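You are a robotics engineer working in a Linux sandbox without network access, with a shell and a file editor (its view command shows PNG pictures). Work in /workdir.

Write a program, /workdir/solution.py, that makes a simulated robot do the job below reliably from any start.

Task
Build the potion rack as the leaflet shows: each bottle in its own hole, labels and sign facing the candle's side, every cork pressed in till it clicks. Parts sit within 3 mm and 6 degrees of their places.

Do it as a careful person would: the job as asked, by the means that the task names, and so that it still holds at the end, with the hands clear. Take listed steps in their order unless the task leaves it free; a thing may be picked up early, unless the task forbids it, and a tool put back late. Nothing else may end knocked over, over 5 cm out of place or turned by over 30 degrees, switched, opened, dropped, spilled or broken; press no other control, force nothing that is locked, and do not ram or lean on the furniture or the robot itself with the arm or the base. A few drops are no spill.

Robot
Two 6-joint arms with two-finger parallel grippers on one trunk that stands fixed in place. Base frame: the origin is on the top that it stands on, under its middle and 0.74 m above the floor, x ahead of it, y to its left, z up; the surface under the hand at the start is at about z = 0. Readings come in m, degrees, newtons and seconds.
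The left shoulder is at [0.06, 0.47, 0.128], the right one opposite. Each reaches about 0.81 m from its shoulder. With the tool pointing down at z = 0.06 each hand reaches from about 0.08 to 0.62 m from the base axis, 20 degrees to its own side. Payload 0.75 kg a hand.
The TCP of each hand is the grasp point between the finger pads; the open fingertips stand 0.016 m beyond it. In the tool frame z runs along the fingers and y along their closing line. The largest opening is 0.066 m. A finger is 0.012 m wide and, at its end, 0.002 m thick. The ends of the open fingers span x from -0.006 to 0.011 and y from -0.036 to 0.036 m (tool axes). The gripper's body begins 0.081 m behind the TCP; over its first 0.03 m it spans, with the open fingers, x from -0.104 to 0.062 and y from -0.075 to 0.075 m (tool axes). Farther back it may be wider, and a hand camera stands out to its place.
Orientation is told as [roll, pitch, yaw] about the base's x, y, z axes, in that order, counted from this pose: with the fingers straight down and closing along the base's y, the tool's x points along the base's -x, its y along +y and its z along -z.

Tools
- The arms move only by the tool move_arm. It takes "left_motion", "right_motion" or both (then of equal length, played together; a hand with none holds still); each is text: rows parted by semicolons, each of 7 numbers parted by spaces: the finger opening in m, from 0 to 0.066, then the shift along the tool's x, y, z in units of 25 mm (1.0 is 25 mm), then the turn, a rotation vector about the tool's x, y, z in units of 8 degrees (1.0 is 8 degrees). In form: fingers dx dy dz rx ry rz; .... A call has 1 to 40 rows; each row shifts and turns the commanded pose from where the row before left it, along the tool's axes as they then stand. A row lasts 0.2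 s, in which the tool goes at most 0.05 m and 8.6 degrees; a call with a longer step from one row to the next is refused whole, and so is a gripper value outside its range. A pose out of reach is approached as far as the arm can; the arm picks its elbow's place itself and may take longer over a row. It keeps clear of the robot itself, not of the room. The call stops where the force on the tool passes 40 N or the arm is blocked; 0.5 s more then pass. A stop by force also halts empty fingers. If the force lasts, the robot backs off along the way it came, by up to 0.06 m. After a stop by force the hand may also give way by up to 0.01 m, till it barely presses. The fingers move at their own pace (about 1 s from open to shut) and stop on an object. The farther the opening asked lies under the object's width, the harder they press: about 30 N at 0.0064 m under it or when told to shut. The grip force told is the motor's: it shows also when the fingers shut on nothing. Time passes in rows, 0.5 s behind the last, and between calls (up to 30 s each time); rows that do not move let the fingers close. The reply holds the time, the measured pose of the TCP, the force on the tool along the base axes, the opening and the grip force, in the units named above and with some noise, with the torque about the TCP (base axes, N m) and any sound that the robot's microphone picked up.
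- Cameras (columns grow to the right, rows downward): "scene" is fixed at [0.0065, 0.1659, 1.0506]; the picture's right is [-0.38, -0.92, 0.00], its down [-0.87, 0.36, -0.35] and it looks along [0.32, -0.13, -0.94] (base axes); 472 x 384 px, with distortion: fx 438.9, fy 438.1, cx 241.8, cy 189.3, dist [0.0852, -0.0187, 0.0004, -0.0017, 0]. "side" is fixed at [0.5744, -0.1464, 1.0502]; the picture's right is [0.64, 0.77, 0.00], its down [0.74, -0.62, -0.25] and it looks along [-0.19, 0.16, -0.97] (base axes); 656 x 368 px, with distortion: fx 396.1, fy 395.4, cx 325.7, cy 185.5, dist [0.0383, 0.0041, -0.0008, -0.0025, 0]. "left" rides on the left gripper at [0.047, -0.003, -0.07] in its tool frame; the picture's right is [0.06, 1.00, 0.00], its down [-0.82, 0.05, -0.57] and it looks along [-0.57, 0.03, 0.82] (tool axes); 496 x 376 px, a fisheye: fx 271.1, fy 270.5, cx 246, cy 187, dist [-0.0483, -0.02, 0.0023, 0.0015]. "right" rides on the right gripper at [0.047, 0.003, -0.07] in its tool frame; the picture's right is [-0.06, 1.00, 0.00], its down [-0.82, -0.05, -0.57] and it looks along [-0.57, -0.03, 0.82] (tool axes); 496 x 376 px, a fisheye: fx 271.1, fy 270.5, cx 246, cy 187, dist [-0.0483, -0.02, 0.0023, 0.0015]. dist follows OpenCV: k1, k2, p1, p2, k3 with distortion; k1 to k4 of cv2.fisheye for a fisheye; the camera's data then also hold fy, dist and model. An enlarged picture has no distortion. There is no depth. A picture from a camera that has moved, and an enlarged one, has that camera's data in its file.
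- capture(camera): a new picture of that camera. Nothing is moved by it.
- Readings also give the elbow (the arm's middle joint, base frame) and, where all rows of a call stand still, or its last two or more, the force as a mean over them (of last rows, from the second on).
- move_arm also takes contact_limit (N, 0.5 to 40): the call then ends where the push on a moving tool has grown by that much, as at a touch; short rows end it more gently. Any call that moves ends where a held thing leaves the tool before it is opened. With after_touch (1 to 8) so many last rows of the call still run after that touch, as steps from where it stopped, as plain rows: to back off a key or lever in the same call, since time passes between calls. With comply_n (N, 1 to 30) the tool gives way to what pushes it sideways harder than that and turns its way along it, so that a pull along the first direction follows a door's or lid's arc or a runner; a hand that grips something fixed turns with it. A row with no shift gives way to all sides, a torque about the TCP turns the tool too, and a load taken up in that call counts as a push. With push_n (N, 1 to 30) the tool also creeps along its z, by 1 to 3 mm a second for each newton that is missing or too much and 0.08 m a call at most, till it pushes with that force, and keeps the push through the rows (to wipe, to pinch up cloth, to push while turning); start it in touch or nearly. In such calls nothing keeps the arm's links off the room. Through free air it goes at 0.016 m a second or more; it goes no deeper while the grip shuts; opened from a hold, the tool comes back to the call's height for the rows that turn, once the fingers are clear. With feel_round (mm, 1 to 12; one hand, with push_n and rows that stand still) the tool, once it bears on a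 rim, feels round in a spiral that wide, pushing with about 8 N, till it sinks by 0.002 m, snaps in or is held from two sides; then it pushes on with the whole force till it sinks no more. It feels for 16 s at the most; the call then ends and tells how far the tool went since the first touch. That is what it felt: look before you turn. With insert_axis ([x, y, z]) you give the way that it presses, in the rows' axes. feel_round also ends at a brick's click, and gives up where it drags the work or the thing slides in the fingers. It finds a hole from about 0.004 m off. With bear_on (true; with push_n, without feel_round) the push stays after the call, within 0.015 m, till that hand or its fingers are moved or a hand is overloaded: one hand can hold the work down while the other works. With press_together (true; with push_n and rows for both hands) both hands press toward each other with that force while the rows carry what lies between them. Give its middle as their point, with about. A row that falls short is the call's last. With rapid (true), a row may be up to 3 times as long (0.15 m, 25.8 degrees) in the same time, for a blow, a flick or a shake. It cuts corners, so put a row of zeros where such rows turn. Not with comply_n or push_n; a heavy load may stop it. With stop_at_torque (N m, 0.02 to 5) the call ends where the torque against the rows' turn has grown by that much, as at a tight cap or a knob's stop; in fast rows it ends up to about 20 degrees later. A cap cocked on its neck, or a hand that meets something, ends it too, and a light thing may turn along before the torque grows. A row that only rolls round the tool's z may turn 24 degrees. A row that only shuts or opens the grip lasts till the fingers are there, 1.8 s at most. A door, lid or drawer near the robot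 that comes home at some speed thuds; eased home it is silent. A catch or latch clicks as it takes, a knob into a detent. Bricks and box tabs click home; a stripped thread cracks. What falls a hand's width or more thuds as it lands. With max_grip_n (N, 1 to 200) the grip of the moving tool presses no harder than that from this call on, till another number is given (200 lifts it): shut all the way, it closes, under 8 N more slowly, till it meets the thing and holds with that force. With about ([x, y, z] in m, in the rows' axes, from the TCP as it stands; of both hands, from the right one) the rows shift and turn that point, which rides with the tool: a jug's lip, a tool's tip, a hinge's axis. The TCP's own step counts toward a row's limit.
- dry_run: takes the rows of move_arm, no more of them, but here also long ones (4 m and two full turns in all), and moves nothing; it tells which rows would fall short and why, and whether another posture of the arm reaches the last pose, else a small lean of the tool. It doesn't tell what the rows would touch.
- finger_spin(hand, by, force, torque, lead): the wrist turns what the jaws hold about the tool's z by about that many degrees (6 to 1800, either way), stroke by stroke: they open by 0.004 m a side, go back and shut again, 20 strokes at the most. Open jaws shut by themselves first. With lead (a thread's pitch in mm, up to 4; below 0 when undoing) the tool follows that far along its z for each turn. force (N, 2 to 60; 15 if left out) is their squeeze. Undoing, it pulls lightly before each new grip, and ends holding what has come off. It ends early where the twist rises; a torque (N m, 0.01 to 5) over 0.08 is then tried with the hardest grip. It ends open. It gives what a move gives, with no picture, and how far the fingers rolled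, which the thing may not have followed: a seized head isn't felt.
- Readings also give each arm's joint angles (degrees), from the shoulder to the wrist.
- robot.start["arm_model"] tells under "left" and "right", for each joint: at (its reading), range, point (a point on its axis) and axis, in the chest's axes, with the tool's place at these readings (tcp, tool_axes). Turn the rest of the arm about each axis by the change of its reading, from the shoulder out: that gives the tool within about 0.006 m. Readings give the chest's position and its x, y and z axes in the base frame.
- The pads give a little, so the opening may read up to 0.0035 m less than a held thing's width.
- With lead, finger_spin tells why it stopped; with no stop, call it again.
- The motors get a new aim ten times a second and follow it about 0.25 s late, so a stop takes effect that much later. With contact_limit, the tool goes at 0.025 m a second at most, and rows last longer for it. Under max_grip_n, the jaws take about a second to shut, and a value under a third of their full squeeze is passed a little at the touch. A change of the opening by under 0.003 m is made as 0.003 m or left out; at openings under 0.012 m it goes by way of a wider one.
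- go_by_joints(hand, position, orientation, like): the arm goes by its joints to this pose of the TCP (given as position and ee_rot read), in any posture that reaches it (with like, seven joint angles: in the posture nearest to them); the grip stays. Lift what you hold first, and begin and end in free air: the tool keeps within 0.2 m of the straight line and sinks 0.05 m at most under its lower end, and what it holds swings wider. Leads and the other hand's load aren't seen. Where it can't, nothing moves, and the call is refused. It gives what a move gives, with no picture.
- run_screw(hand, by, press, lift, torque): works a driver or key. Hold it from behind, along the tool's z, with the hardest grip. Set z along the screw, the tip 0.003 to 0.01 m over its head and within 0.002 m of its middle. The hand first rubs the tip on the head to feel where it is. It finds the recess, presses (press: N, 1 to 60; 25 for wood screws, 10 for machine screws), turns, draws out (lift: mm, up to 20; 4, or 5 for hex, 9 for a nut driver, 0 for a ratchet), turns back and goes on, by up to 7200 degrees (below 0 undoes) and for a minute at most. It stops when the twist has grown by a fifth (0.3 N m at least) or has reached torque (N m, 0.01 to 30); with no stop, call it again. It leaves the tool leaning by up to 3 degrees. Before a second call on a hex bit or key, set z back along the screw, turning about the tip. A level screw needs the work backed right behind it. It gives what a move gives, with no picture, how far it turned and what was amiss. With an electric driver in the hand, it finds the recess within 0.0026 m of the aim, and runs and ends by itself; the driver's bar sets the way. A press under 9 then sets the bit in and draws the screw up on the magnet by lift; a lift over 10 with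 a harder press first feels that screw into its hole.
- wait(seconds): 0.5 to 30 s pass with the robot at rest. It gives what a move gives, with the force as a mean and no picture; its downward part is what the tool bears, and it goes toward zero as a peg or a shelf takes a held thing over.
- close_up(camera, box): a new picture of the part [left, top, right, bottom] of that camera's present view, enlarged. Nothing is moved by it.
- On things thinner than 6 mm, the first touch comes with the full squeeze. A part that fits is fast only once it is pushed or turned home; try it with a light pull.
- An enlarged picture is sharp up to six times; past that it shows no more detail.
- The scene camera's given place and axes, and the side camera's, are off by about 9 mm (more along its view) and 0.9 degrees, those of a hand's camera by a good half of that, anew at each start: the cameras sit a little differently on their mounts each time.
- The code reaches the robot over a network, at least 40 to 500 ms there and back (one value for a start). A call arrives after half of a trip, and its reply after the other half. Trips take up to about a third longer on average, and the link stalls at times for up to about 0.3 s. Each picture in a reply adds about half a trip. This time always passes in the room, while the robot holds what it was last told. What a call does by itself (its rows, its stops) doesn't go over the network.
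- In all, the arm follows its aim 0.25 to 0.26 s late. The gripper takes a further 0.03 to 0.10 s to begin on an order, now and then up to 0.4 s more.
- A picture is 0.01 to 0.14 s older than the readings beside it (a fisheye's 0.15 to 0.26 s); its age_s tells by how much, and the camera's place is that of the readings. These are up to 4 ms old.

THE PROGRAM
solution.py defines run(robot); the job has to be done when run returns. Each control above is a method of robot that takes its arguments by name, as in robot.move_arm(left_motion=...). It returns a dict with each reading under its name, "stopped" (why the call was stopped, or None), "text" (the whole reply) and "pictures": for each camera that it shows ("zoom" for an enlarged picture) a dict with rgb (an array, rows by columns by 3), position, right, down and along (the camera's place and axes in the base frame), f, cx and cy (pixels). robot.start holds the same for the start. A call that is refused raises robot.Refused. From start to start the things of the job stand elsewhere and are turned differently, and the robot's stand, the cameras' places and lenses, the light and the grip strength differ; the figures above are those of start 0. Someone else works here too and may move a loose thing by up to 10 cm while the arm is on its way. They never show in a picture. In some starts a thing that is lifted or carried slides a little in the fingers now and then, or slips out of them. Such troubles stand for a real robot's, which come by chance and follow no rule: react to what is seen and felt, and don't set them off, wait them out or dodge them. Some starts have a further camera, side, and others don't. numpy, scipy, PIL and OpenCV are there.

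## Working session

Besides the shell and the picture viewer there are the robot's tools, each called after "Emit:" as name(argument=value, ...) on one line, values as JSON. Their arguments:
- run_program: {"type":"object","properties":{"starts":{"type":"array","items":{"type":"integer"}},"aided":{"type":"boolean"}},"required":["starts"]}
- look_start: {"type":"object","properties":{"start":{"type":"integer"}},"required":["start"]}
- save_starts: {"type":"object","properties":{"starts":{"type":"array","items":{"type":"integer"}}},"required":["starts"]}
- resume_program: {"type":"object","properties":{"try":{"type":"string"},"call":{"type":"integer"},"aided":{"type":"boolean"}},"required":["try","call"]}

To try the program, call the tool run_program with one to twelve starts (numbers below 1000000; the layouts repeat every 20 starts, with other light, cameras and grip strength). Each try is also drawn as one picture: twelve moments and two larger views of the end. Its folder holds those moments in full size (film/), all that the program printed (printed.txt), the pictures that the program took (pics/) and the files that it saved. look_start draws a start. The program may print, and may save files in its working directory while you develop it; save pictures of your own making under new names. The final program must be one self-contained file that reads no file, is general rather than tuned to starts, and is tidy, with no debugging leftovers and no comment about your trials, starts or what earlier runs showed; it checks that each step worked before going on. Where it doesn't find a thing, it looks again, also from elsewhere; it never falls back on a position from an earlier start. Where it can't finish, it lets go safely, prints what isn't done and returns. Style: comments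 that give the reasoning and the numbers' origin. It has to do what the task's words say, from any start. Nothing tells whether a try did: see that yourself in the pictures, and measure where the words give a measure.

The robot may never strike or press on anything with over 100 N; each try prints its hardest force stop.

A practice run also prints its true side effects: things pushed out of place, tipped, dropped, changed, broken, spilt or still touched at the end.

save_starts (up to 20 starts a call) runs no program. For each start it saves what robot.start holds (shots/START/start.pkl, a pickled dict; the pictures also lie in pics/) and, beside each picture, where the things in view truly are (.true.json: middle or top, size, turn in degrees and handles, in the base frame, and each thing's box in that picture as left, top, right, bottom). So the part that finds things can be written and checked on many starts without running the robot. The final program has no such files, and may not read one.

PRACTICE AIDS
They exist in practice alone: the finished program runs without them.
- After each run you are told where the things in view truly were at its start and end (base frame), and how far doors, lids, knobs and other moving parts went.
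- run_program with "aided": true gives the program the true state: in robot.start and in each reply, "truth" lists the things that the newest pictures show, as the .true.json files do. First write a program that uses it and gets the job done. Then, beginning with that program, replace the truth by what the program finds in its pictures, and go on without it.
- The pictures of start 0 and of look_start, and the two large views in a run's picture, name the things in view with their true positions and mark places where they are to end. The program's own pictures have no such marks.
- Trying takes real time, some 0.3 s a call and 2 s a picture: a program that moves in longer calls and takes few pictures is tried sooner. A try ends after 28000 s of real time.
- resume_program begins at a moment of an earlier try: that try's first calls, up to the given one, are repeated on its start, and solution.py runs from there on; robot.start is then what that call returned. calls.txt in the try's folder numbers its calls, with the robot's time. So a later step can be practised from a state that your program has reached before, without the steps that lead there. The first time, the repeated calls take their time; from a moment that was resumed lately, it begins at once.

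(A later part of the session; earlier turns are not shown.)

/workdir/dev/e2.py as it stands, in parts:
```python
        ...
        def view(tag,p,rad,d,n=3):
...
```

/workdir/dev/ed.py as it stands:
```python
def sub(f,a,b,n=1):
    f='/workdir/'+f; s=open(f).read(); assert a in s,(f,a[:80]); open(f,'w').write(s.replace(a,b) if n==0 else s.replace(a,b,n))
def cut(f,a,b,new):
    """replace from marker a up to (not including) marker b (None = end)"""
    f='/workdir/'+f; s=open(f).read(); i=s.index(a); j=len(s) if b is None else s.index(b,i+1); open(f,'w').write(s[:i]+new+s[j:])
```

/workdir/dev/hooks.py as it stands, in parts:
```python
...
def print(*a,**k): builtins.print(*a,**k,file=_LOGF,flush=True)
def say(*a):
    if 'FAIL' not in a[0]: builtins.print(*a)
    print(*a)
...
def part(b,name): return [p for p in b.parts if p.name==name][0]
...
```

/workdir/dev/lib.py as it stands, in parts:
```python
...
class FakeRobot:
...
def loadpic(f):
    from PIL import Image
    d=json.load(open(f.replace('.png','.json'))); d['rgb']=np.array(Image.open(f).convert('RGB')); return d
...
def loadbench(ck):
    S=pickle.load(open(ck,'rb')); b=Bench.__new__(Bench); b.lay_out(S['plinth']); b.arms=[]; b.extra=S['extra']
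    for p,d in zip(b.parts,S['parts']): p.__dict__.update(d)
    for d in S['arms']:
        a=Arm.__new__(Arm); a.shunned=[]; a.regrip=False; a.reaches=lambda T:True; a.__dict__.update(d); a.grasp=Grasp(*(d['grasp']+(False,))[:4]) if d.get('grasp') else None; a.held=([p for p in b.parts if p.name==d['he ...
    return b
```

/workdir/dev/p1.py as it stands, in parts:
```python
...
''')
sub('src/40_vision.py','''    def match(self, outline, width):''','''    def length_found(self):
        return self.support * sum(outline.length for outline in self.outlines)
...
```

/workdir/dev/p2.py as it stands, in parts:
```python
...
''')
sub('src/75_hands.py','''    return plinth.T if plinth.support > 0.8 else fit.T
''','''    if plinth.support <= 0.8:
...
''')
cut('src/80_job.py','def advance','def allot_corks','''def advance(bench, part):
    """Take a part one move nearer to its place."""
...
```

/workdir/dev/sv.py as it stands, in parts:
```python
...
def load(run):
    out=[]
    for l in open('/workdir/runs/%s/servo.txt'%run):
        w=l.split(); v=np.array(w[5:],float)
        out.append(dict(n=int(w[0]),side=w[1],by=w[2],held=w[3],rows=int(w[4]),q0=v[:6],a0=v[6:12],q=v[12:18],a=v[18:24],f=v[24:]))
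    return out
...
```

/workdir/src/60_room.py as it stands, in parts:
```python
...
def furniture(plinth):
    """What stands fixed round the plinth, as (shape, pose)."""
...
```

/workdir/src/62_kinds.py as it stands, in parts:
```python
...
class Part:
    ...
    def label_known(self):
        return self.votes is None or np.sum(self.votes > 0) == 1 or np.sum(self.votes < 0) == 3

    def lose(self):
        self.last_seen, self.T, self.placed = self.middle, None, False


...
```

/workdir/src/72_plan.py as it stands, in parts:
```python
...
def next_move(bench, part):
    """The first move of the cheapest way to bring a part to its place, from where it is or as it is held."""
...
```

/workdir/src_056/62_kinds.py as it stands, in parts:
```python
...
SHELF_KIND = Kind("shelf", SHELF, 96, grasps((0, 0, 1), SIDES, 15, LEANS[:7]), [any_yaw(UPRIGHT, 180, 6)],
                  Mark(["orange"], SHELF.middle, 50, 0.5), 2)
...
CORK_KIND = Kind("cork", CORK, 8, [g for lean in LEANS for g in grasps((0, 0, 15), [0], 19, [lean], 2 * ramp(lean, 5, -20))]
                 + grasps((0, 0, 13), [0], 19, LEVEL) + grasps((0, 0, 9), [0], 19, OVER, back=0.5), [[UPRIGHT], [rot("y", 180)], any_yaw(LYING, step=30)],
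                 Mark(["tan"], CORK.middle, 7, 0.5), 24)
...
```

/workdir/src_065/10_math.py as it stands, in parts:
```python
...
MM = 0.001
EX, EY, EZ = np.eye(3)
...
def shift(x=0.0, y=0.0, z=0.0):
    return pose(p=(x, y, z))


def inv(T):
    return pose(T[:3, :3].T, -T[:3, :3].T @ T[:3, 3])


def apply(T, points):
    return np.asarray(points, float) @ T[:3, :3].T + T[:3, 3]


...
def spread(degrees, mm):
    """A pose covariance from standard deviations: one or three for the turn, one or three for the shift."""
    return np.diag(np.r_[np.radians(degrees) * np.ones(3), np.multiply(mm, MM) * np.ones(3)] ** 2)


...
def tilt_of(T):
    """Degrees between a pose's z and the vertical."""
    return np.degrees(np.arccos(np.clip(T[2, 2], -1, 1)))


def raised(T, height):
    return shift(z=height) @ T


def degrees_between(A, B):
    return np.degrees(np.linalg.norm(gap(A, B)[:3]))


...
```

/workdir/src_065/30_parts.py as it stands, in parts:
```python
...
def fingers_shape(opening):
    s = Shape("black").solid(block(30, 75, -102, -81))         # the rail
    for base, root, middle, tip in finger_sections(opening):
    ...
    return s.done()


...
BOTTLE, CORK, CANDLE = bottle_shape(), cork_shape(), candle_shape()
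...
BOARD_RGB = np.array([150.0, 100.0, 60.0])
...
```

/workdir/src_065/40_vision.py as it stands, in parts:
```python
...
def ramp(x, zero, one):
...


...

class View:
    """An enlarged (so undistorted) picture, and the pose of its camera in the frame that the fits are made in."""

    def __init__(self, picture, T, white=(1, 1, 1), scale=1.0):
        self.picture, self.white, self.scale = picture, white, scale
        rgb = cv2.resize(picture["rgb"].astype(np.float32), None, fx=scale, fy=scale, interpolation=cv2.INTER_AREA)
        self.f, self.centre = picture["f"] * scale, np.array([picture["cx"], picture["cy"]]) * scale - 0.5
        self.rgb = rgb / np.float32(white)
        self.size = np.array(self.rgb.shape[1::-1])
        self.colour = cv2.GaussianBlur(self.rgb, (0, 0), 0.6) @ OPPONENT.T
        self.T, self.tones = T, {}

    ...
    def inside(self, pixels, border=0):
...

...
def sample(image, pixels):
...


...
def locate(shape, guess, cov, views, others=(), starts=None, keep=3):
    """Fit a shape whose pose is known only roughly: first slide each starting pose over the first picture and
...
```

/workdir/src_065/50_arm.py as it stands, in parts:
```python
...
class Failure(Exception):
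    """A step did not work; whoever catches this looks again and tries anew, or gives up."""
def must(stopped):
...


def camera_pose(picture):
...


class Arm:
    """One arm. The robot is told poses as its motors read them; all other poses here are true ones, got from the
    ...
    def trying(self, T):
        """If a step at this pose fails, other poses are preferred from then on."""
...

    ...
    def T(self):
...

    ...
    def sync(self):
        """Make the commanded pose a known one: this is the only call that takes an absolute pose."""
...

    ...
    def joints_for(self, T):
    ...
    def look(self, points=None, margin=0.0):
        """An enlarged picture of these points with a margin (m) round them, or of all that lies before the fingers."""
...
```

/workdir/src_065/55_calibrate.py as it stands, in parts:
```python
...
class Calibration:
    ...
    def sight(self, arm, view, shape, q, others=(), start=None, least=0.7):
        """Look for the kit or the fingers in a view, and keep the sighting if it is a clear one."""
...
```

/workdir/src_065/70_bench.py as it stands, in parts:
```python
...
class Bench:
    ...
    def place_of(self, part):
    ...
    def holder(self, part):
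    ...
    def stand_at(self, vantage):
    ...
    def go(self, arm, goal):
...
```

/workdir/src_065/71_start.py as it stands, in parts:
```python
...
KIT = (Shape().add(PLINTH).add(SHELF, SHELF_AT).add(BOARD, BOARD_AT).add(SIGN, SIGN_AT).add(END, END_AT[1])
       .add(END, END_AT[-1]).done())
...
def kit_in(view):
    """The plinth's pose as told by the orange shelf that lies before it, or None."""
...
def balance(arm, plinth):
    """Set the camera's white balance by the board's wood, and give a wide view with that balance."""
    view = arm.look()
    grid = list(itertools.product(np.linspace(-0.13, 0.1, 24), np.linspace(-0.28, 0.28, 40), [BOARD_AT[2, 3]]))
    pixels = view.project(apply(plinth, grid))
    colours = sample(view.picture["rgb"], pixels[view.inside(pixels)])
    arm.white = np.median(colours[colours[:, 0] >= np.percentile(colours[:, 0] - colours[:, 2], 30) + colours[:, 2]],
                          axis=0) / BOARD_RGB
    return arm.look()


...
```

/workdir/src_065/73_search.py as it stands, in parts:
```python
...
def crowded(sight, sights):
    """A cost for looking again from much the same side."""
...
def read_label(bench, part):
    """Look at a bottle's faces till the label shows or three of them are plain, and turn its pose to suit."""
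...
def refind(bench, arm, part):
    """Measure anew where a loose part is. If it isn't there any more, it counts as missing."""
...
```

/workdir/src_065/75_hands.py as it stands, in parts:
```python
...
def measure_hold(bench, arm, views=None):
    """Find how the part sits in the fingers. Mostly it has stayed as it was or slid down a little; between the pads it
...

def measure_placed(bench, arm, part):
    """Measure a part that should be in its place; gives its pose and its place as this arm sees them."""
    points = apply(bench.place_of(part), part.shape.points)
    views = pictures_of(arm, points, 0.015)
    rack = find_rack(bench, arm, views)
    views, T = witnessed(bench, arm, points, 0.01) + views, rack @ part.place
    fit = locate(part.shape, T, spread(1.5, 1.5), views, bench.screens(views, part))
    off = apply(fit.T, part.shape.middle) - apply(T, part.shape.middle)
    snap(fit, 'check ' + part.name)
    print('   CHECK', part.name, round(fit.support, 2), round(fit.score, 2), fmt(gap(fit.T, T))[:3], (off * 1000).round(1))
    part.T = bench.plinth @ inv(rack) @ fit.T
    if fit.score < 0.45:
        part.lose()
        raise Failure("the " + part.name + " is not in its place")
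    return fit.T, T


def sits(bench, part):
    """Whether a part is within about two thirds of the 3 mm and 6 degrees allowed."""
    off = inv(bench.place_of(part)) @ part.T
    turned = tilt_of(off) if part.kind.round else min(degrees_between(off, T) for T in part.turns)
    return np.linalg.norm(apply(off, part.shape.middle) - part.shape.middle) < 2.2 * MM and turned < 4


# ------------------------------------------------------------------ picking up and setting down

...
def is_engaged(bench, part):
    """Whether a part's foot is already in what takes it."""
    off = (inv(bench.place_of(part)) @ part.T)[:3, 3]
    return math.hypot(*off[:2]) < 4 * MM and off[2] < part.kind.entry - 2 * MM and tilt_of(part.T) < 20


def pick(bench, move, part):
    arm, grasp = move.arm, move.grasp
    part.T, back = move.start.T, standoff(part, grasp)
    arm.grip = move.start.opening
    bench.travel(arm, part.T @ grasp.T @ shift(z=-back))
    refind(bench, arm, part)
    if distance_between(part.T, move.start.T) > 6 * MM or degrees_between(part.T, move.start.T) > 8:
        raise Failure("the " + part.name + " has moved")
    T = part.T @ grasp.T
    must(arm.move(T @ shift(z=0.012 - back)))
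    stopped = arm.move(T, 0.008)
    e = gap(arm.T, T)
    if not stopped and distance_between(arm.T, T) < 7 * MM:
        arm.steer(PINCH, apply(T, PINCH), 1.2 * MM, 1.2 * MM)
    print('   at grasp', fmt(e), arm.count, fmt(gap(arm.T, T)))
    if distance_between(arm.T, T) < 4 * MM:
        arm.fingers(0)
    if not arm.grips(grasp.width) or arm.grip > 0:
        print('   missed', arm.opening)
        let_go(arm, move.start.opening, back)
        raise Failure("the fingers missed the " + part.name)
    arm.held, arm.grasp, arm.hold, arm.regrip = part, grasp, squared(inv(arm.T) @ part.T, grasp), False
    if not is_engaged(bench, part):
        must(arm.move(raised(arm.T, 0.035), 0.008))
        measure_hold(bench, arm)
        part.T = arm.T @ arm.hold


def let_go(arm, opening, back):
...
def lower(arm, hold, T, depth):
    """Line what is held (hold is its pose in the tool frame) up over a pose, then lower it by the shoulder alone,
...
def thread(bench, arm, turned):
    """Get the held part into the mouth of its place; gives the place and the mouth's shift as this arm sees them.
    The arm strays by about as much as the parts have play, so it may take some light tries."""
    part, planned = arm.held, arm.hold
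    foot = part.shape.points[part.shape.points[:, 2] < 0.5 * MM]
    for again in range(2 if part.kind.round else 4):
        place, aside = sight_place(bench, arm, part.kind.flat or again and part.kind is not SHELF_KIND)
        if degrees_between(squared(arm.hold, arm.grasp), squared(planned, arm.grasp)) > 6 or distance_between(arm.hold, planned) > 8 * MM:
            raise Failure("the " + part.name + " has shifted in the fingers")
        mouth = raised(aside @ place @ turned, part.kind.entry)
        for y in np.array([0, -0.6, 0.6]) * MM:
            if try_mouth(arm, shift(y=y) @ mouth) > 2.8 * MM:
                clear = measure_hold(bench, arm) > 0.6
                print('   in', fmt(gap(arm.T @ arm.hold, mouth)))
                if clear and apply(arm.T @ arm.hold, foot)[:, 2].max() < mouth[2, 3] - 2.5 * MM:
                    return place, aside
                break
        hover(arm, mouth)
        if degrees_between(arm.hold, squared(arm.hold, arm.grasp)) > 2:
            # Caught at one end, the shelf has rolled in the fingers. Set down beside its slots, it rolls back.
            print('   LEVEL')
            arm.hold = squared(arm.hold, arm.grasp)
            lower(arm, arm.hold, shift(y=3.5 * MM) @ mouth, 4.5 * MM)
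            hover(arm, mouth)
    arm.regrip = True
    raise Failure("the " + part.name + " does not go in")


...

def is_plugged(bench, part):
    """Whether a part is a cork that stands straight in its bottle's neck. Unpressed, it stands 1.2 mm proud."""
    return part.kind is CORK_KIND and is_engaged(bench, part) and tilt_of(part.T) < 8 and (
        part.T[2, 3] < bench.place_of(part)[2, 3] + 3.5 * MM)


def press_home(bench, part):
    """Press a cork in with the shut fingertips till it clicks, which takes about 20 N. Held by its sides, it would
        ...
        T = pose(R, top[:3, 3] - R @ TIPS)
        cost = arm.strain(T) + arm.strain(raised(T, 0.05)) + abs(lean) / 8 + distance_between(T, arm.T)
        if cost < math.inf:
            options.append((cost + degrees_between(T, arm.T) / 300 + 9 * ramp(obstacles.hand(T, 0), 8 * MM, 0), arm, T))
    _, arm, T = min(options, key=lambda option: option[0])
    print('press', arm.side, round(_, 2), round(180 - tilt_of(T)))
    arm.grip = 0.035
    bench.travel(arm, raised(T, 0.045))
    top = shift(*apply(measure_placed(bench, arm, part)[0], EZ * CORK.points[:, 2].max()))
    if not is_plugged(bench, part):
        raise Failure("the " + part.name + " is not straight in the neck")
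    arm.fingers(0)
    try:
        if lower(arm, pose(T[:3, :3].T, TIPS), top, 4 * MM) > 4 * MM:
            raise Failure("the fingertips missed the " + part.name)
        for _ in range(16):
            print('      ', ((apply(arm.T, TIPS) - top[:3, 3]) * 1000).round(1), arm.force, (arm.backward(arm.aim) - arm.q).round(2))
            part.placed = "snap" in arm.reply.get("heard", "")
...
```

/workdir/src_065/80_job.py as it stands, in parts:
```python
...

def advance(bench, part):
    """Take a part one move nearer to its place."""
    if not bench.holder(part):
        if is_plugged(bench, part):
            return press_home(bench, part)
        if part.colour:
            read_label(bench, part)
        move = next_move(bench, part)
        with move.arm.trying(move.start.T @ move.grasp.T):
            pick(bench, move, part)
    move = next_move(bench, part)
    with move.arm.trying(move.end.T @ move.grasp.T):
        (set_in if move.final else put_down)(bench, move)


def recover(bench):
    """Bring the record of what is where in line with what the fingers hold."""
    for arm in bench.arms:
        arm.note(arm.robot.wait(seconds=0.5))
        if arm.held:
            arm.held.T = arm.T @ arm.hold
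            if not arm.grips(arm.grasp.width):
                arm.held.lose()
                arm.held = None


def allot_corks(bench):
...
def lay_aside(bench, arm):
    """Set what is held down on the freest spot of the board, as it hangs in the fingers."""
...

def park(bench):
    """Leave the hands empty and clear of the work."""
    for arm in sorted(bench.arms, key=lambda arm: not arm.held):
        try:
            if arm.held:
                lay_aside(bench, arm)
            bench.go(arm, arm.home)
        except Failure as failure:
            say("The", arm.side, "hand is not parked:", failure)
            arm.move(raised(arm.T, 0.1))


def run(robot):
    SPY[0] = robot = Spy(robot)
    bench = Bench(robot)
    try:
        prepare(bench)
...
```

View /workdir/pics/m.png

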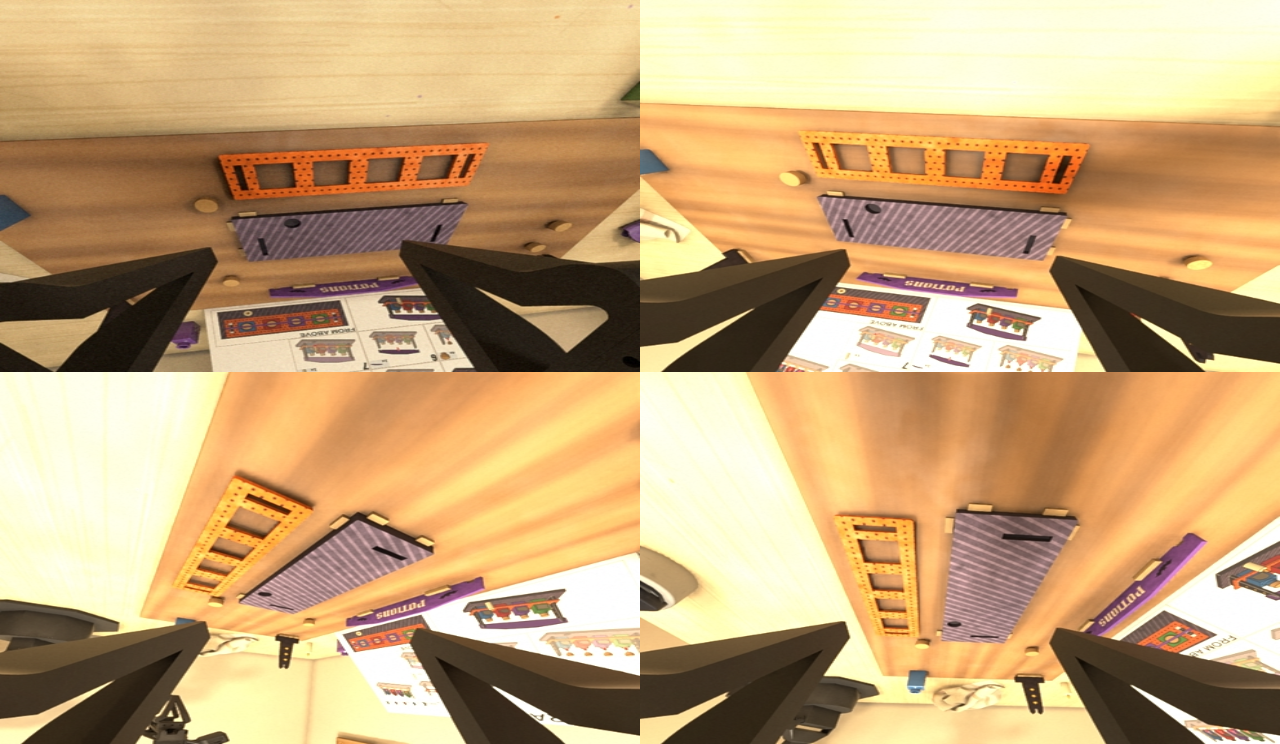

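```bash
cd /workdir/dev && python3 - <<'E'
from ed import *
sub('src/40_vision.py','''class View:''','''def unclipped(rgb):
    """Restore red that a bright camera has clipped. All that is so bright here is wood or orange plastic, and for
    both u is about -0.9 v - 0.13."""
    red, green, blue = np.moveaxis(np.float32(rgb), -1, 0)
    lost = np.maximum(0.88 * green * ((green + 4) / (blue + 4)) ** 0.9 - red, 0).clip(max=red)
    return np.stack([red + ramp(red, 230, 248) * lost, green, blue], -1)


class View:''')
sub('src/40_vision.py','''cv2.resize(picture["rgb"].astype(np.float32), None''','''cv2.resize(unclipped(picture["rgb"]), None''')
cut('src/71_start.py','''    colours = sample(view.picture''','''    return arm.look()''','''    colours = sample(unclipped(view.picture["rgb"]), pixels[view.inside(pixels)])
    warmth = colours[:, 0] - colours[:, 2]
    arm.white = np.median(colours[warmth >= np.percentile(warmth, 30)], axis=0) / BOARD_RGB
''')
E
python3 - <<'E'
from lib import *
P=shift(0.335,-0.015,0.021)
class A: pass
for n in ('009','072','075','084','092','095','099','102','106','109','113'):
    p=loadpic('/workdir/runs/064_start26/pics/%s_zoom.png'%n)
    a=A(); a.white=np.ones(3); a.look=lambda: View(p,camera_pose(p),a.white)
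    v=balance(a,P); seen=kit_in(v)
    if seen is None: print(n,a.white,None); continue
    v=balance(a,seen); side='right' if n=='009' else 'left'
    st=pickle.load(open('/workdir/shots/26/start.pkl','rb')); arm=Arm(FakeRobot(st),side)
    f=locate(KIT,seen,spread(3,15),[v],[(fingers_shape(0.066),v.T@inv(arm.given_mount)),furniture(seen)[0]])
    print(n,a.white,v.rgb.dtype,round(f.support,2),f.count)
E
```

```text
009 [1.0792 1.1262 1.1484] float32 0.89 285
072 [1.6954 1.7803 1.7491] float32 0.82 290
075 [1.6218 1.6879 1.6479] float32 0.82 289
084 [1.5939 2.0115 2.7861] float32 0.3 44
092 [1.4842 1.6    1.6409] None
095 [1.6555 1.7563 1.7158] float32 0.87 325
099 [1.839  1.95   1.9112] float32 0.85 241
102 [1.7282 1.8581 1.818 ] float32 0.85 282
106 [1.5671 1.6222 1.5993] None
109 [1.4242 1.5068 1.4999] float32 0.89 354
113 [1.5815 1.5923 1.5728] float32 0.8 324
```

```bash
cd /workdir/dev && python3 - <<'E'
from ed import *
cut('src/75_hands.py','''    part.T = bench.plinth @ inv(rack) @ fit.T
    if fit.score < 0.45:''','def sits','''    if fit.score < 0.45 or fit.count < 25:
        raise Failure("the " + part.name + " is not to be seen in its place")
    part.T = bench.plinth @ inv(rack) @ fit.T
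    return fit.T


def check_placed(bench, part, arm=None):
    """Measure a part in its place, first from where a hand is. It counts as missing only when it isn't seen from
    two other sides either."""
    top, sights = apply(bench.place_of(part), EZ * part.shape.points[:, 2].max()), []
    for _ in range(3):
        with contextlib.suppress(Failure):
            if arm is None:
                vantage = bench.vantage(top, 0.2 + part.shape.radius, (30, 42, 54), lambda sight: (
                    2 * sight[0] - crowded(sight, sights)), part, *part.hosts)
                if vantage is None:
                    break
                sights.append(vantage[2])
                arm = bench.stand_at(vantage)[0]
            return measure_placed(bench, arm, part)
        arm = None
    part.lose()
    raise Failure("the " + part.name + " is not in its place")


''')
sub('src/75_hands.py','''"""Measure a part that should be in its place; gives its pose and its place as this arm sees them."""''','''"""Measure a part that should be in its place; gives its pose as this arm sees it."""''')
cut('src/75_hands.py','def sits','# ------------------------------------------------------------------ picking','''def turned_by(bench, part):
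    """How many degrees a part is off the way in which it is to stand."""
    off = inv(bench.place_of(part)) @ part.T
    return tilt_of(off) if part.kind.round else degrees_between(off, np.eye(4))


def accept(bench, part):
    """Count a part as placed if it is within about two thirds of the 3 mm and 6 degrees allowed."""
    off = np.linalg.norm(part.middle - apply(bench.place_of(part), part.shape.middle))
    if off < 2.2 * MM and turned_by(bench, part) < 4 and part.kind is not CORK_KIND:
        part.T, part.placed = bench.place_of(part), True


''')
sub('src/75_hands.py','''off[2] < part.kind.entry - 2 * MM and tilt_of(part.T) < 20''','''off[2] < part.kind.entry - 2 * MM and turned_by(bench, part) < 20''')
sub('src/75_hands.py','''        must(arm.move(raised(arm.T, 0.035), 0.008))
        measure_hold(bench, arm)
        part.T = arm.T @ arm.hold
''','''        hold = arm.hold
        must(arm.move(raised(arm.T, 0.035), 0.008))
        if measure_hold(bench, arm) < 0.5:      # it hangs askew, or something has come along with it
            arm.hold = hold
            lower(arm, hold, part.T, 2 * MM)
            let_go(arm, move.start.opening, back)
            raise Failure("the " + part.name + " is not held as it should be")
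        part.T = arm.T @ arm.hold
''')
sub('src/75_hands.py','''                clear = measure_hold(bench, arm) > 0.6
''','''                clear = measure_hold(bench, arm) > 0.6 or part.kind is not SHELF_KIND
''')
cut('src/75_hands.py','''    measure_placed(bench, arm, part)
    if part.kind is not CORK_KIND:''','def is_plugged','''    check_placed(bench, part, arm)
    accept(bench, part)
    if not part.placed and not is_plugged(bench, part):
        raise Failure("the " + part.name + " does not sit in its place")


''')
sub('src/75_hands.py','''    top = shift(*apply(measure_placed(bench, arm, part)[0], EZ * CORK.points[:, 2].max()))
''','''    try:
        top = shift(*apply(measure_placed(bench, arm, part), EZ * CORK.points[:, 2].max()))
    except Failure:
        arm.shunned.append(T)
        check_placed(bench, part)
        raise
''')
cut('src/80_job.py','def advance','def recover','''def advance(bench, part):
    """Take a part one move nearer to its place."""
    if not bench.holder(part):
        if is_plugged(bench, part):
            return press_home(bench, part)
        if part.colour:
            read_label(bench, part)
        if is_engaged(bench, part) and part.label_known():
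            check_placed(bench, part)
            accept(bench, part)
            if part.placed or is_plugged(bench, part):
                return
        move = next_move(bench, part)
        with move.arm.trying(move.start.T @ move.grasp.T):
            pick(bench, move, part)
    try:
        move = next_move(bench, part)
    except Failure:
        arm = bench.holder(part)
        lay_aside(bench, arm)
        return refind(bench, arm, part)
    with move.arm.trying(move.end.T @ move.grasp.T):
        (set_in if move.final else put_down)(bench, move)


''')
cut('src/80_job.py','def park','def run','''def park(bench):
    """Leave the hands empty and clear of the work."""
    for arm in sorted(bench.arms, key=lambda arm: not arm.held):
        for _ in range(3):
            try:
                if arm.held:
                    lay_aside(bench, arm)
                bench.go(arm, arm.home)
                break
            except (Failure, arm.robot.Refused) as failure:
                say("The", arm.side, "hand is held up:", failure)
                arm.sync()
                arm.move(raised(arm.T, 0.04))


''')
E
cat > r5.py <<'E'
from lib import *
import time
for s in sys.argv[1:]:
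  print('=====',s)
  b=loadbench('/workdir/runs/064_start%s/ck_found.pkl'%s)
  for a in b.arms: a.q=a.joints_for(a.home); a.opening=0.066
  for p in b.parts:
    if p.T is None: continue
    p.votes=None; t=time.time()
    try: next_move(b,p)
    except Failure as e: print('FAIL',p.name,e)
    if time.time()-t>3: print('   slow',round(time.time()-t,1))
    p.T=b.place_of(p); p.placed=True
E
python3 r5.py 39 34 35 | cut -c1-250
```

```text
===== 39
plan right end 3.0 [('right', [-0.0, 0.0], 0.0, 0.0, [299.0, -160.0, 12.0], 0)]
plan left end 3.25 [('left', [180.0, 0.0], 0.0, 0.3, [299.0, 34.0, 12.0], 0)]
plan shelf 4.0 [('right', [-0.0, 10.0], 0.5, 0.5, [299.0, -63.0, 39.0], 0)]
plan green bottle inf [('left', [-0.0, -75.0], 0.3, 5.9, [186.0, 206.0, 8.0], 0), ('left', [90.0, 10.0], 0.1, 0.3, [299.0, 6.0, 21.0], 0)]
plan purple bottle 3.2 [('right', [90.0, 0.0], 0.0, 0.2, [299.0, -40.0, 21.0], 0)]
plan red bottle 5.66 [('left', [-90.0, -20.0], 0.4, 2.3, [299.0, -86.0, 21.0], 0)]
plan blue bottle 3.02 [('right', [-90.0, 0.0], 0.0, 0.0, [299.0, -132.0, 21.0], 0)]
plan cork of the green bottle 3.49 [('left', [-0.0, 10.0], 0.1, 0.4, [299.0, 6.0, 79.0], 0)]
plan cork of the purple bottle 4.48 [('left', [-0.0, 20.0], 0.3, 1.1, [299.0, -40.0, 79.0], 0)]
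plan cork of the red bottle 3.31 [('right', [-0.0, 10.0], 0.1, 0.2, [299.0, -86.0, 79.0], 0)]
plan cork of the blue bottle 3.31 [('right', [-0.0, 10.0], 0.1, 0.2, [299.0, -132.0, 79.0], 0)]
plan sign 3.61 [('right', [-90.0, 10.0], 0.4, 0.3, [299.0, -63.0, 113.0], 0)]
plan candle 36.91 [('right', [-0.0, -90.0], 0.5, 0.0, [187.0, -259.0, 16.0], 90), ('right', [-0.0, -52.0], 2.1, 2.3, [217.0, -259.0, 8.0], 0), ('right', [-0.0, -20.0], 0.4, 1.3, [258.0, -125.0, 12.0], 0)]
   slow 5.2
===== 34
plan right end 3.02 [('right', [-0.0, 0.0], 0.0, 0.0, [348.0, -106.0, 12.0], 0)]
plan left end 3.07 [('left', [-0.0, 0.0], 0.0, 0.1, [345.0, 88.0, 12.0], 0)]
plan shelf 6.44 [('right', [-0.0, -10.0], 1.9, 1.6, [346.0, -9.0, 39.0], 0)]
plan green bottle 4.9 [('left', [-90.0, 0.0], 0.0, 1.9, [345.0, 60.0, 21.0], 0)]
plan purple bottle 4.67 [('right', [90.0, -10.0], 0.4, 1.3, [346.0, 14.0, 21.0], 0)]
plan red bottle 4.78 [('left', [-90.0, -20.0], 0.4, 1.4, [347.0, -32.0, 21.0], 0)]
plan blue bottle inf [('right', [180.0, 105.0], 0.2, 0.2, [283.0, -187.0, 23.0], 90), ('right', [-0.0, -45.0], 1.8, 1.8, [283.0, -220.0, 8.0], 0), ('right', [-90.0, 0.0], 0.0, 0.1, [347.0, -78.0, 21.0], 0)]
plan cork of the green bottle 3.77 [('left', [-0.0, 10.0], 0.5, 0.3, [345.0, 60.0, 79.0], 0)]
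plan cork of the purple bottle 3.76 [('left', [-0.0, 10.0], 0.1, 0.7, [346.0, 14.0, 79.0], 0)]
plan cork of the red bottle 4.94 [('right', [-0.0, 10.0], 1.5, 0.4, [347.0, -32.0, 79.0], 0)]
plan cork of the blue bottle 3.54 [('right', [-0.0, 10.0], 0.3, 0.2, [347.0, -78.0, 79.0], 0)]
plan sign 6.64 [('right', [-90.0, 30.0], 1.6, 2.0, [346.0, -9.0, 113.0], 0)]
plan candle 4.25 [('right', [-0.0, -20.0], 0.3, 0.9, [306.0, -72.0, 12.0], 0)]
===== 35
plan right end 3.01 [('right', [-0.0, 0.0], 0.0, 0.0, [345.0, -109.0, 12.0], 0)]
plan left end 3.08 [('left', [-0.0, 0.0], 0.0, 0.1, [344.0, 85.0, 12.0], 0)]
plan shelf 5.88 [('right', [180.0, 0.0], 0.2, 2.6, [344.0, -12.0, 39.0], 0)]
plan green bottle inf [('left', [-0.0, -75.0], 0.3, 5.6, [231.0, 257.0, 8.0], 0), ('left', [90.0, 0.0], 0.0, 0.2, [344.0, 57.0, 21.0], 0)]
plan purple bottle 4.25 [('right', [90.0, -10.0], 0.1, 1.1, [344.0, 11.0, 21.0], 0)]
plan red bottle 18.12 [('left', [-0.0, 20.0], 0.6, 0.4, [232.0, -13.0, 8.0], 0), ('right', [-90.0, 10.0], 0.2, 0.3, [344.0, -35.0, 21.0], 0)]
plan blue bottle 6.06 [('right', [-90.0, 30.0], 1.0, 2.0, [344.0, -81.0, 21.0], 0)]
plan cork of the green bottle 3.34 [('left', [-0.0, 10.0], 0.1, 0.3, [344.0, 57.0, 79.0], 0)]
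plan cork of the purple bottle 3.77 [('left', [-0.0, 10.0], 0.1, 0.7, [344.0, 11.0, 79.0], 0)]
plan cork of the red bottle 3.46 [('right', [-0.0, 10.0], 0.1, 0.4, [344.0, -35.0, 79.0], 0)]
plan cork of the blue bottle 3.31 [('right', [-0.0, 10.0], 0.1, 0.2, [344.0, -81.0, 79.0], 0)]
plan sign 6.39 [('right', [-90.0, 20.0], 2.2, 1.2, [344.0, -12.0, 113.0], 0)]
plan candle 4.44 [('right', [-0.0, -20.0], 0.5, 0.9, [303.0, -75.0, 12.0], 0)]
```

```bash
cd /workdir && python3 - <<'E'
import sys; sys.path.insert(0,'dev')
from ed import *
sub('src/80_job.py','''        move = next_move(bench, part)
        with move.arm.trying(move.start.T''','''        try:
            move = next_move(bench, part)
        except Failure:
            part.lose()
            raise
        with move.arm.trying(move.start.T''')
E
awk '/plan shelf/{f=1} f{print} /CHECKPOINT shelf/{exit}' runs/064_start25/log.txt | grep -v "rack\|plinth" | cut -c1-200 | head -75
```

```text
plan shelf 6.0 [('right', [-0.0, -10.0], 1.4, 1.6, [354.0, -14.0, 39.0], 0)]
   pre shelf 0.85 0.78 493 [ 0.07 -0.09 -0.12  0.69  0.17 -0.14]
   at grasp [-0.14  0.15  0.16 -1.86 -0.2  -1.06] 5 [ 0.05 -0.05 -0.12  0.08 -0.13 -1.05]
   hold shelf 0.89 0.85 [ 0.04  0.08 -0.08 -0.01 -0.07 -0.12] 0.0137
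plan shelf 4.56 [('right', [-0.0, -10.0], 0.0, 1.6, [354.0, -14.0, 39.0], 0)]
   hold shelf 0.93 0.91 [ 0.21 -0.01 -0.07  0.2  -0.23 -0.27] 0.0137
   host right end 0.72 [-0.1  -0.02  0.01]
   host left end 0.75 [0.1  0.24 0.01]
      lined 4      sink [ 0.  -0.5  1.4] [ 0.1 -1.7  1.6] [ 0.4 -0.9  1.7] [ 0.7 -1.2  0.2] [ 1.  -1.1  0.1] [-2.9 -5.6  2.4]
      lined 5      sink [-0.  -0.   1.4] [0.8 1.6 1.3] [0.8 1.2 0.1] [ 0.9  1.2 -0. ] [1.1 2.4 0. ] [-0.4 -0.4 10.8]
      lined 23      sink [0.3 1.4 4.2] [0.4 0.4 3.3] [0.4 0.2 0.9] [ 0.5  0.4 -0. ] [ 0.4  0.2 -0.1] [-4.3 -8.5  1.7]
   hold shelf 0.91 0.88 [ 0.23  0.03  0.1   0.02 -0.2  -0.07] 0.0137
   host right end 0.7 [-0.06 -0.05 -0.01]
   host left end 0.73 [0.16 0.27 0.01]
      lined 3      sink [-0.1 -0.   3.6] [ 0.6  0.  -0.1] [ 1.3  1.2 -1.3] [ 1.4  1.  -3.8] [ 1.2  0.3 -6.3] [-2.4 -4.6  1.3]
   hold shelf 0.93 0.92 [-3.24  0.17  0.75 -0.3  -0.03 -0.57] 0.0137
   in [ 3.62  0.58 -0.42  1.57  0.52 -6.  ]
   LEVEL
      lined 14      sink [-0.1  0.4  4. ] [-0.   1.7  4.5] [-0.1  1.4  2.2] [-0.9  0.6  1. ] [-0.4  1.8 -0.3] [-0.6  1.2 -0.5] [-0.4  1.7 -0.6] [-0.8 -1.1  5.8]
   hold shelf 0.92 0.89 [ 0.19 -0.22 -0.02 -0.15 -0.32 -0.38] 0.0137
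   host right end 0.74 [-0.13 -0.    0.01]
   host left end 0.72 [0.25 0.3  0.02]
      lined 14      sink [0.  0.3 4.4] [1.3 1.2 3.9] [1.7 1.3 4. ] [1.3 0.3 0.1] [ 1.7  1.3 -0.1] [ 2.   1.7 -0.2] [ 2.   1.7 -0.2] [-0.5 -1.8  7.6]
      lined 6      sink [-0.2  0.2  3.6] [0.4 0.8 3.7] [0.7 1.2 0.4] [ 0.9  0.4 -0.4] [ 1.   0.4 -0.5] [-2.5 -5.2  4.4]
      lined 5      sink [-0.3  0.2  3.5] [0.3 0.8 0.2] [ 0.3  0.  -0.2] [ 0.4  0.  -0.2] [-3.  -4.5  4.7]
   hold shelf 0.92 0.9 [ 0.27 -0.02 -0.18  0.01 -0.17 -0.29] 0.0137
   host right end 0.72 [-0.13 -0.07  0.01]
   host left end 0.76 [0.24 0.38 0.01]
      lined 8      sink [ 0.3 -0.2  2.4] [0.4 0.3 0.6] [ 0.8  1.7 -0.1] [ 0.9  2.1 -0.3] [-1.7 -2.9  5.6]
      lined 5      sink [0.  0.3 3.4] [-0.2 -0.6 -0.2] [ 0.1 -0.1 -0.5] [ 0.5  0.8 -0.4] [ 2.8  7.3 13.3]
      lined 4      sink [-0.2  0.2  3.1] [0.2 1.  3.2] [1.  1.3 2. ]
  FAIL shelf 443 the shelf does not go in
plan shelf 6.51 [('right', [-0.0, -10.0], 0.0, 3.5, [354.0, -14.0, 39.0], 0)]
   hold shelf 0.92 0.88 [ 0.38  0.07 -0.13  0.11 -0.13 -0.05] 0.0137
   host right end 0.73 [-0.11  0.1   0.01]
   host left end 0.76 [0.23 0.12 0.01]
      lined 12      sink [-0.2  0.2  1.1] [ 0.4  0.9 -0.1] [ 0.6  0.9 -0. ] [ 0.8  0.9 -0.1] [-2.1 -3.3  6.1]
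      lined 4      sink [0.  0.2 4.1] [0.6 0.7 0.4] [ 0.9  1.  -0.3] [0.8 1.1 3. ]
      lined 4      sink [-0.2 -0.1  1.8] [0.6 0.8 1.6] [0.7 0.5 0.6] [0.2 1.2 3.5]
   hold shelf 0.93 0.9 [ 0.87  0.1  -0.25 -0.15 -0.24 -0.25] 0.0137
   host right end 0.72 [-0.03 -0.07  0.01]
   host left end 0.68 [0.28 0.33 0.01]
      lined 4      sink [-0.  -0.1  3.3] [0.4 0.8 3.2] [0.8 1.4 1.8] [ 1.2  0.6 -0.1] [-5.  -7.9  0.9]
      lined 21      sink [ 0.2 -0.1  3.6] [-0.4 -0.5  1.4] [-0.4 -1.  -0.4] [-0.6 -0.5 -0.2] [1.2 3.  8.8]
      lined 6      sink [ 0.  -0.3  1.2] [0.4 0.5 1.2] [ 1.1  1.3 -0.1] [1.4 2.  3.2]
   hold shelf 0.92 0.89 [ 1.13  0.02 -0.39  0.29 -0.5   0.04] 0.0137
   host right end 0.73 [-0.04 -0.08  0.01]
   host left end 0.69 [-0.1  -0.18 -0.  ]
      lined 5      sink [-0.1  0.3  1.6] [-0.8 -1.2 -1.1] [1.5 2.5 3.9]
      lined 12      sink [-0.  -0.2  0.7] [-0.  -0.5 -0.2] [ 0.3 -0.1 -0.4] [-1.5 -1.3  5.6]
      lined 7      sink [ 0.  -0.1  1.8] [0.9 0.6 0.1] [2.1 4.  3. ]
   hold shelf 0.94 0.91 [ 1.32 -0.02 -0.47 -0.45 -0.14 -0.61] 0.0137
   host right end 0.73 [ 0.11 -0.1   0.01]
   host left end 0.69 [0.07 0.1  0.01]
      lined 8      sink [0.  0.3 2.6] [0.6 0.8 1.9] [1.1 3.1 3.7]
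      lined 10      sink [-0.3  0.1  1.3] [-0.   0.4  1.4] [-2.9 -5.6 -0.9]
      lined 6      sink [0.1 0.2 1.2] [0.1 1.4 1.1] [-0.6 -1.   0.4]
  FAIL shelf 607 the shelf does not go in
plan shelf 8.41 [('right', [-0.0, -10.0], 0.0, 5.4, [354.0, -14.0, 39.0], 0)]
   hold shelf 0.92 0.86 [ 1.31  0.08 -0.39  0.33 -0.06  0.39] 0.0137
   host right end 0.71 [ 0.01 -0.03 -0.  ]
   host left end 0.67 [0.02 0.15 0.01]
      lined 21      sink [-0.2  0.4  3.7] [0.4 0.7 1.2] [2.2 2.3 0.9] [0.8 3.3 4.6]
      lined 10      sink [0.1 0.2 2.7] [0.5 0.4 3.3] [1.1 0.6 3.4] [1.  0.1 3.5] [0.7 0.8 1. ] [ 0.6  0.4 -1.4] [ 0.9  0.8 -2.4] [-0.4 -0.3  1.5]
      lined 12      sink [-0.1  0.3  2.5] [-1.1  0.1  1.3] [-1.2  0.1 -0.2] [-1.9 -0.4 -0.4] [-1.5 -0.8 -1.7] [-1.2 -0.6 -3.8] [0.3 0.7 3. ]
   hold shelf 0.92 0.89 [ 2.91  0.23 -0.31 -0.45 -0.25 -0.82] 0.0137
   in [-2.27  0.21 -0.73 -1.08  0.12 -3.74]
   LEVEL
      lined 4      sink [-0.2 -0.2  2.7] [-0.4 -0.   1.3] [-1.  -3.5  2. ]
   hold shelf 0.9 0.81 [ 0.88 -0.16  0.24  0.09  0.02  0.5 ] 0.0137
   host right end 0.68 [-0.32  0.23 -0.01]
   host left end 0.67 [0.11 0.18 0.01]
      lined 23      sink [0.1 0.2 1.6] [-1.4  0.8 -0.8] [-1.2  1.4 -1. ] [-1.8 -3.6  2.1]
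      lined 19      sink [-0.2  0.1  2.4] [ 0.4 -0.1  2.3] [0.8 0.3 2.1] [ 0.5 -0.1 -1.4] [1.6 3.9 2.2]
      lined 16      sink [-0.1  0.2  3.9] [-0.1  1.2  3.5] [2.  2.4 2.2]
```

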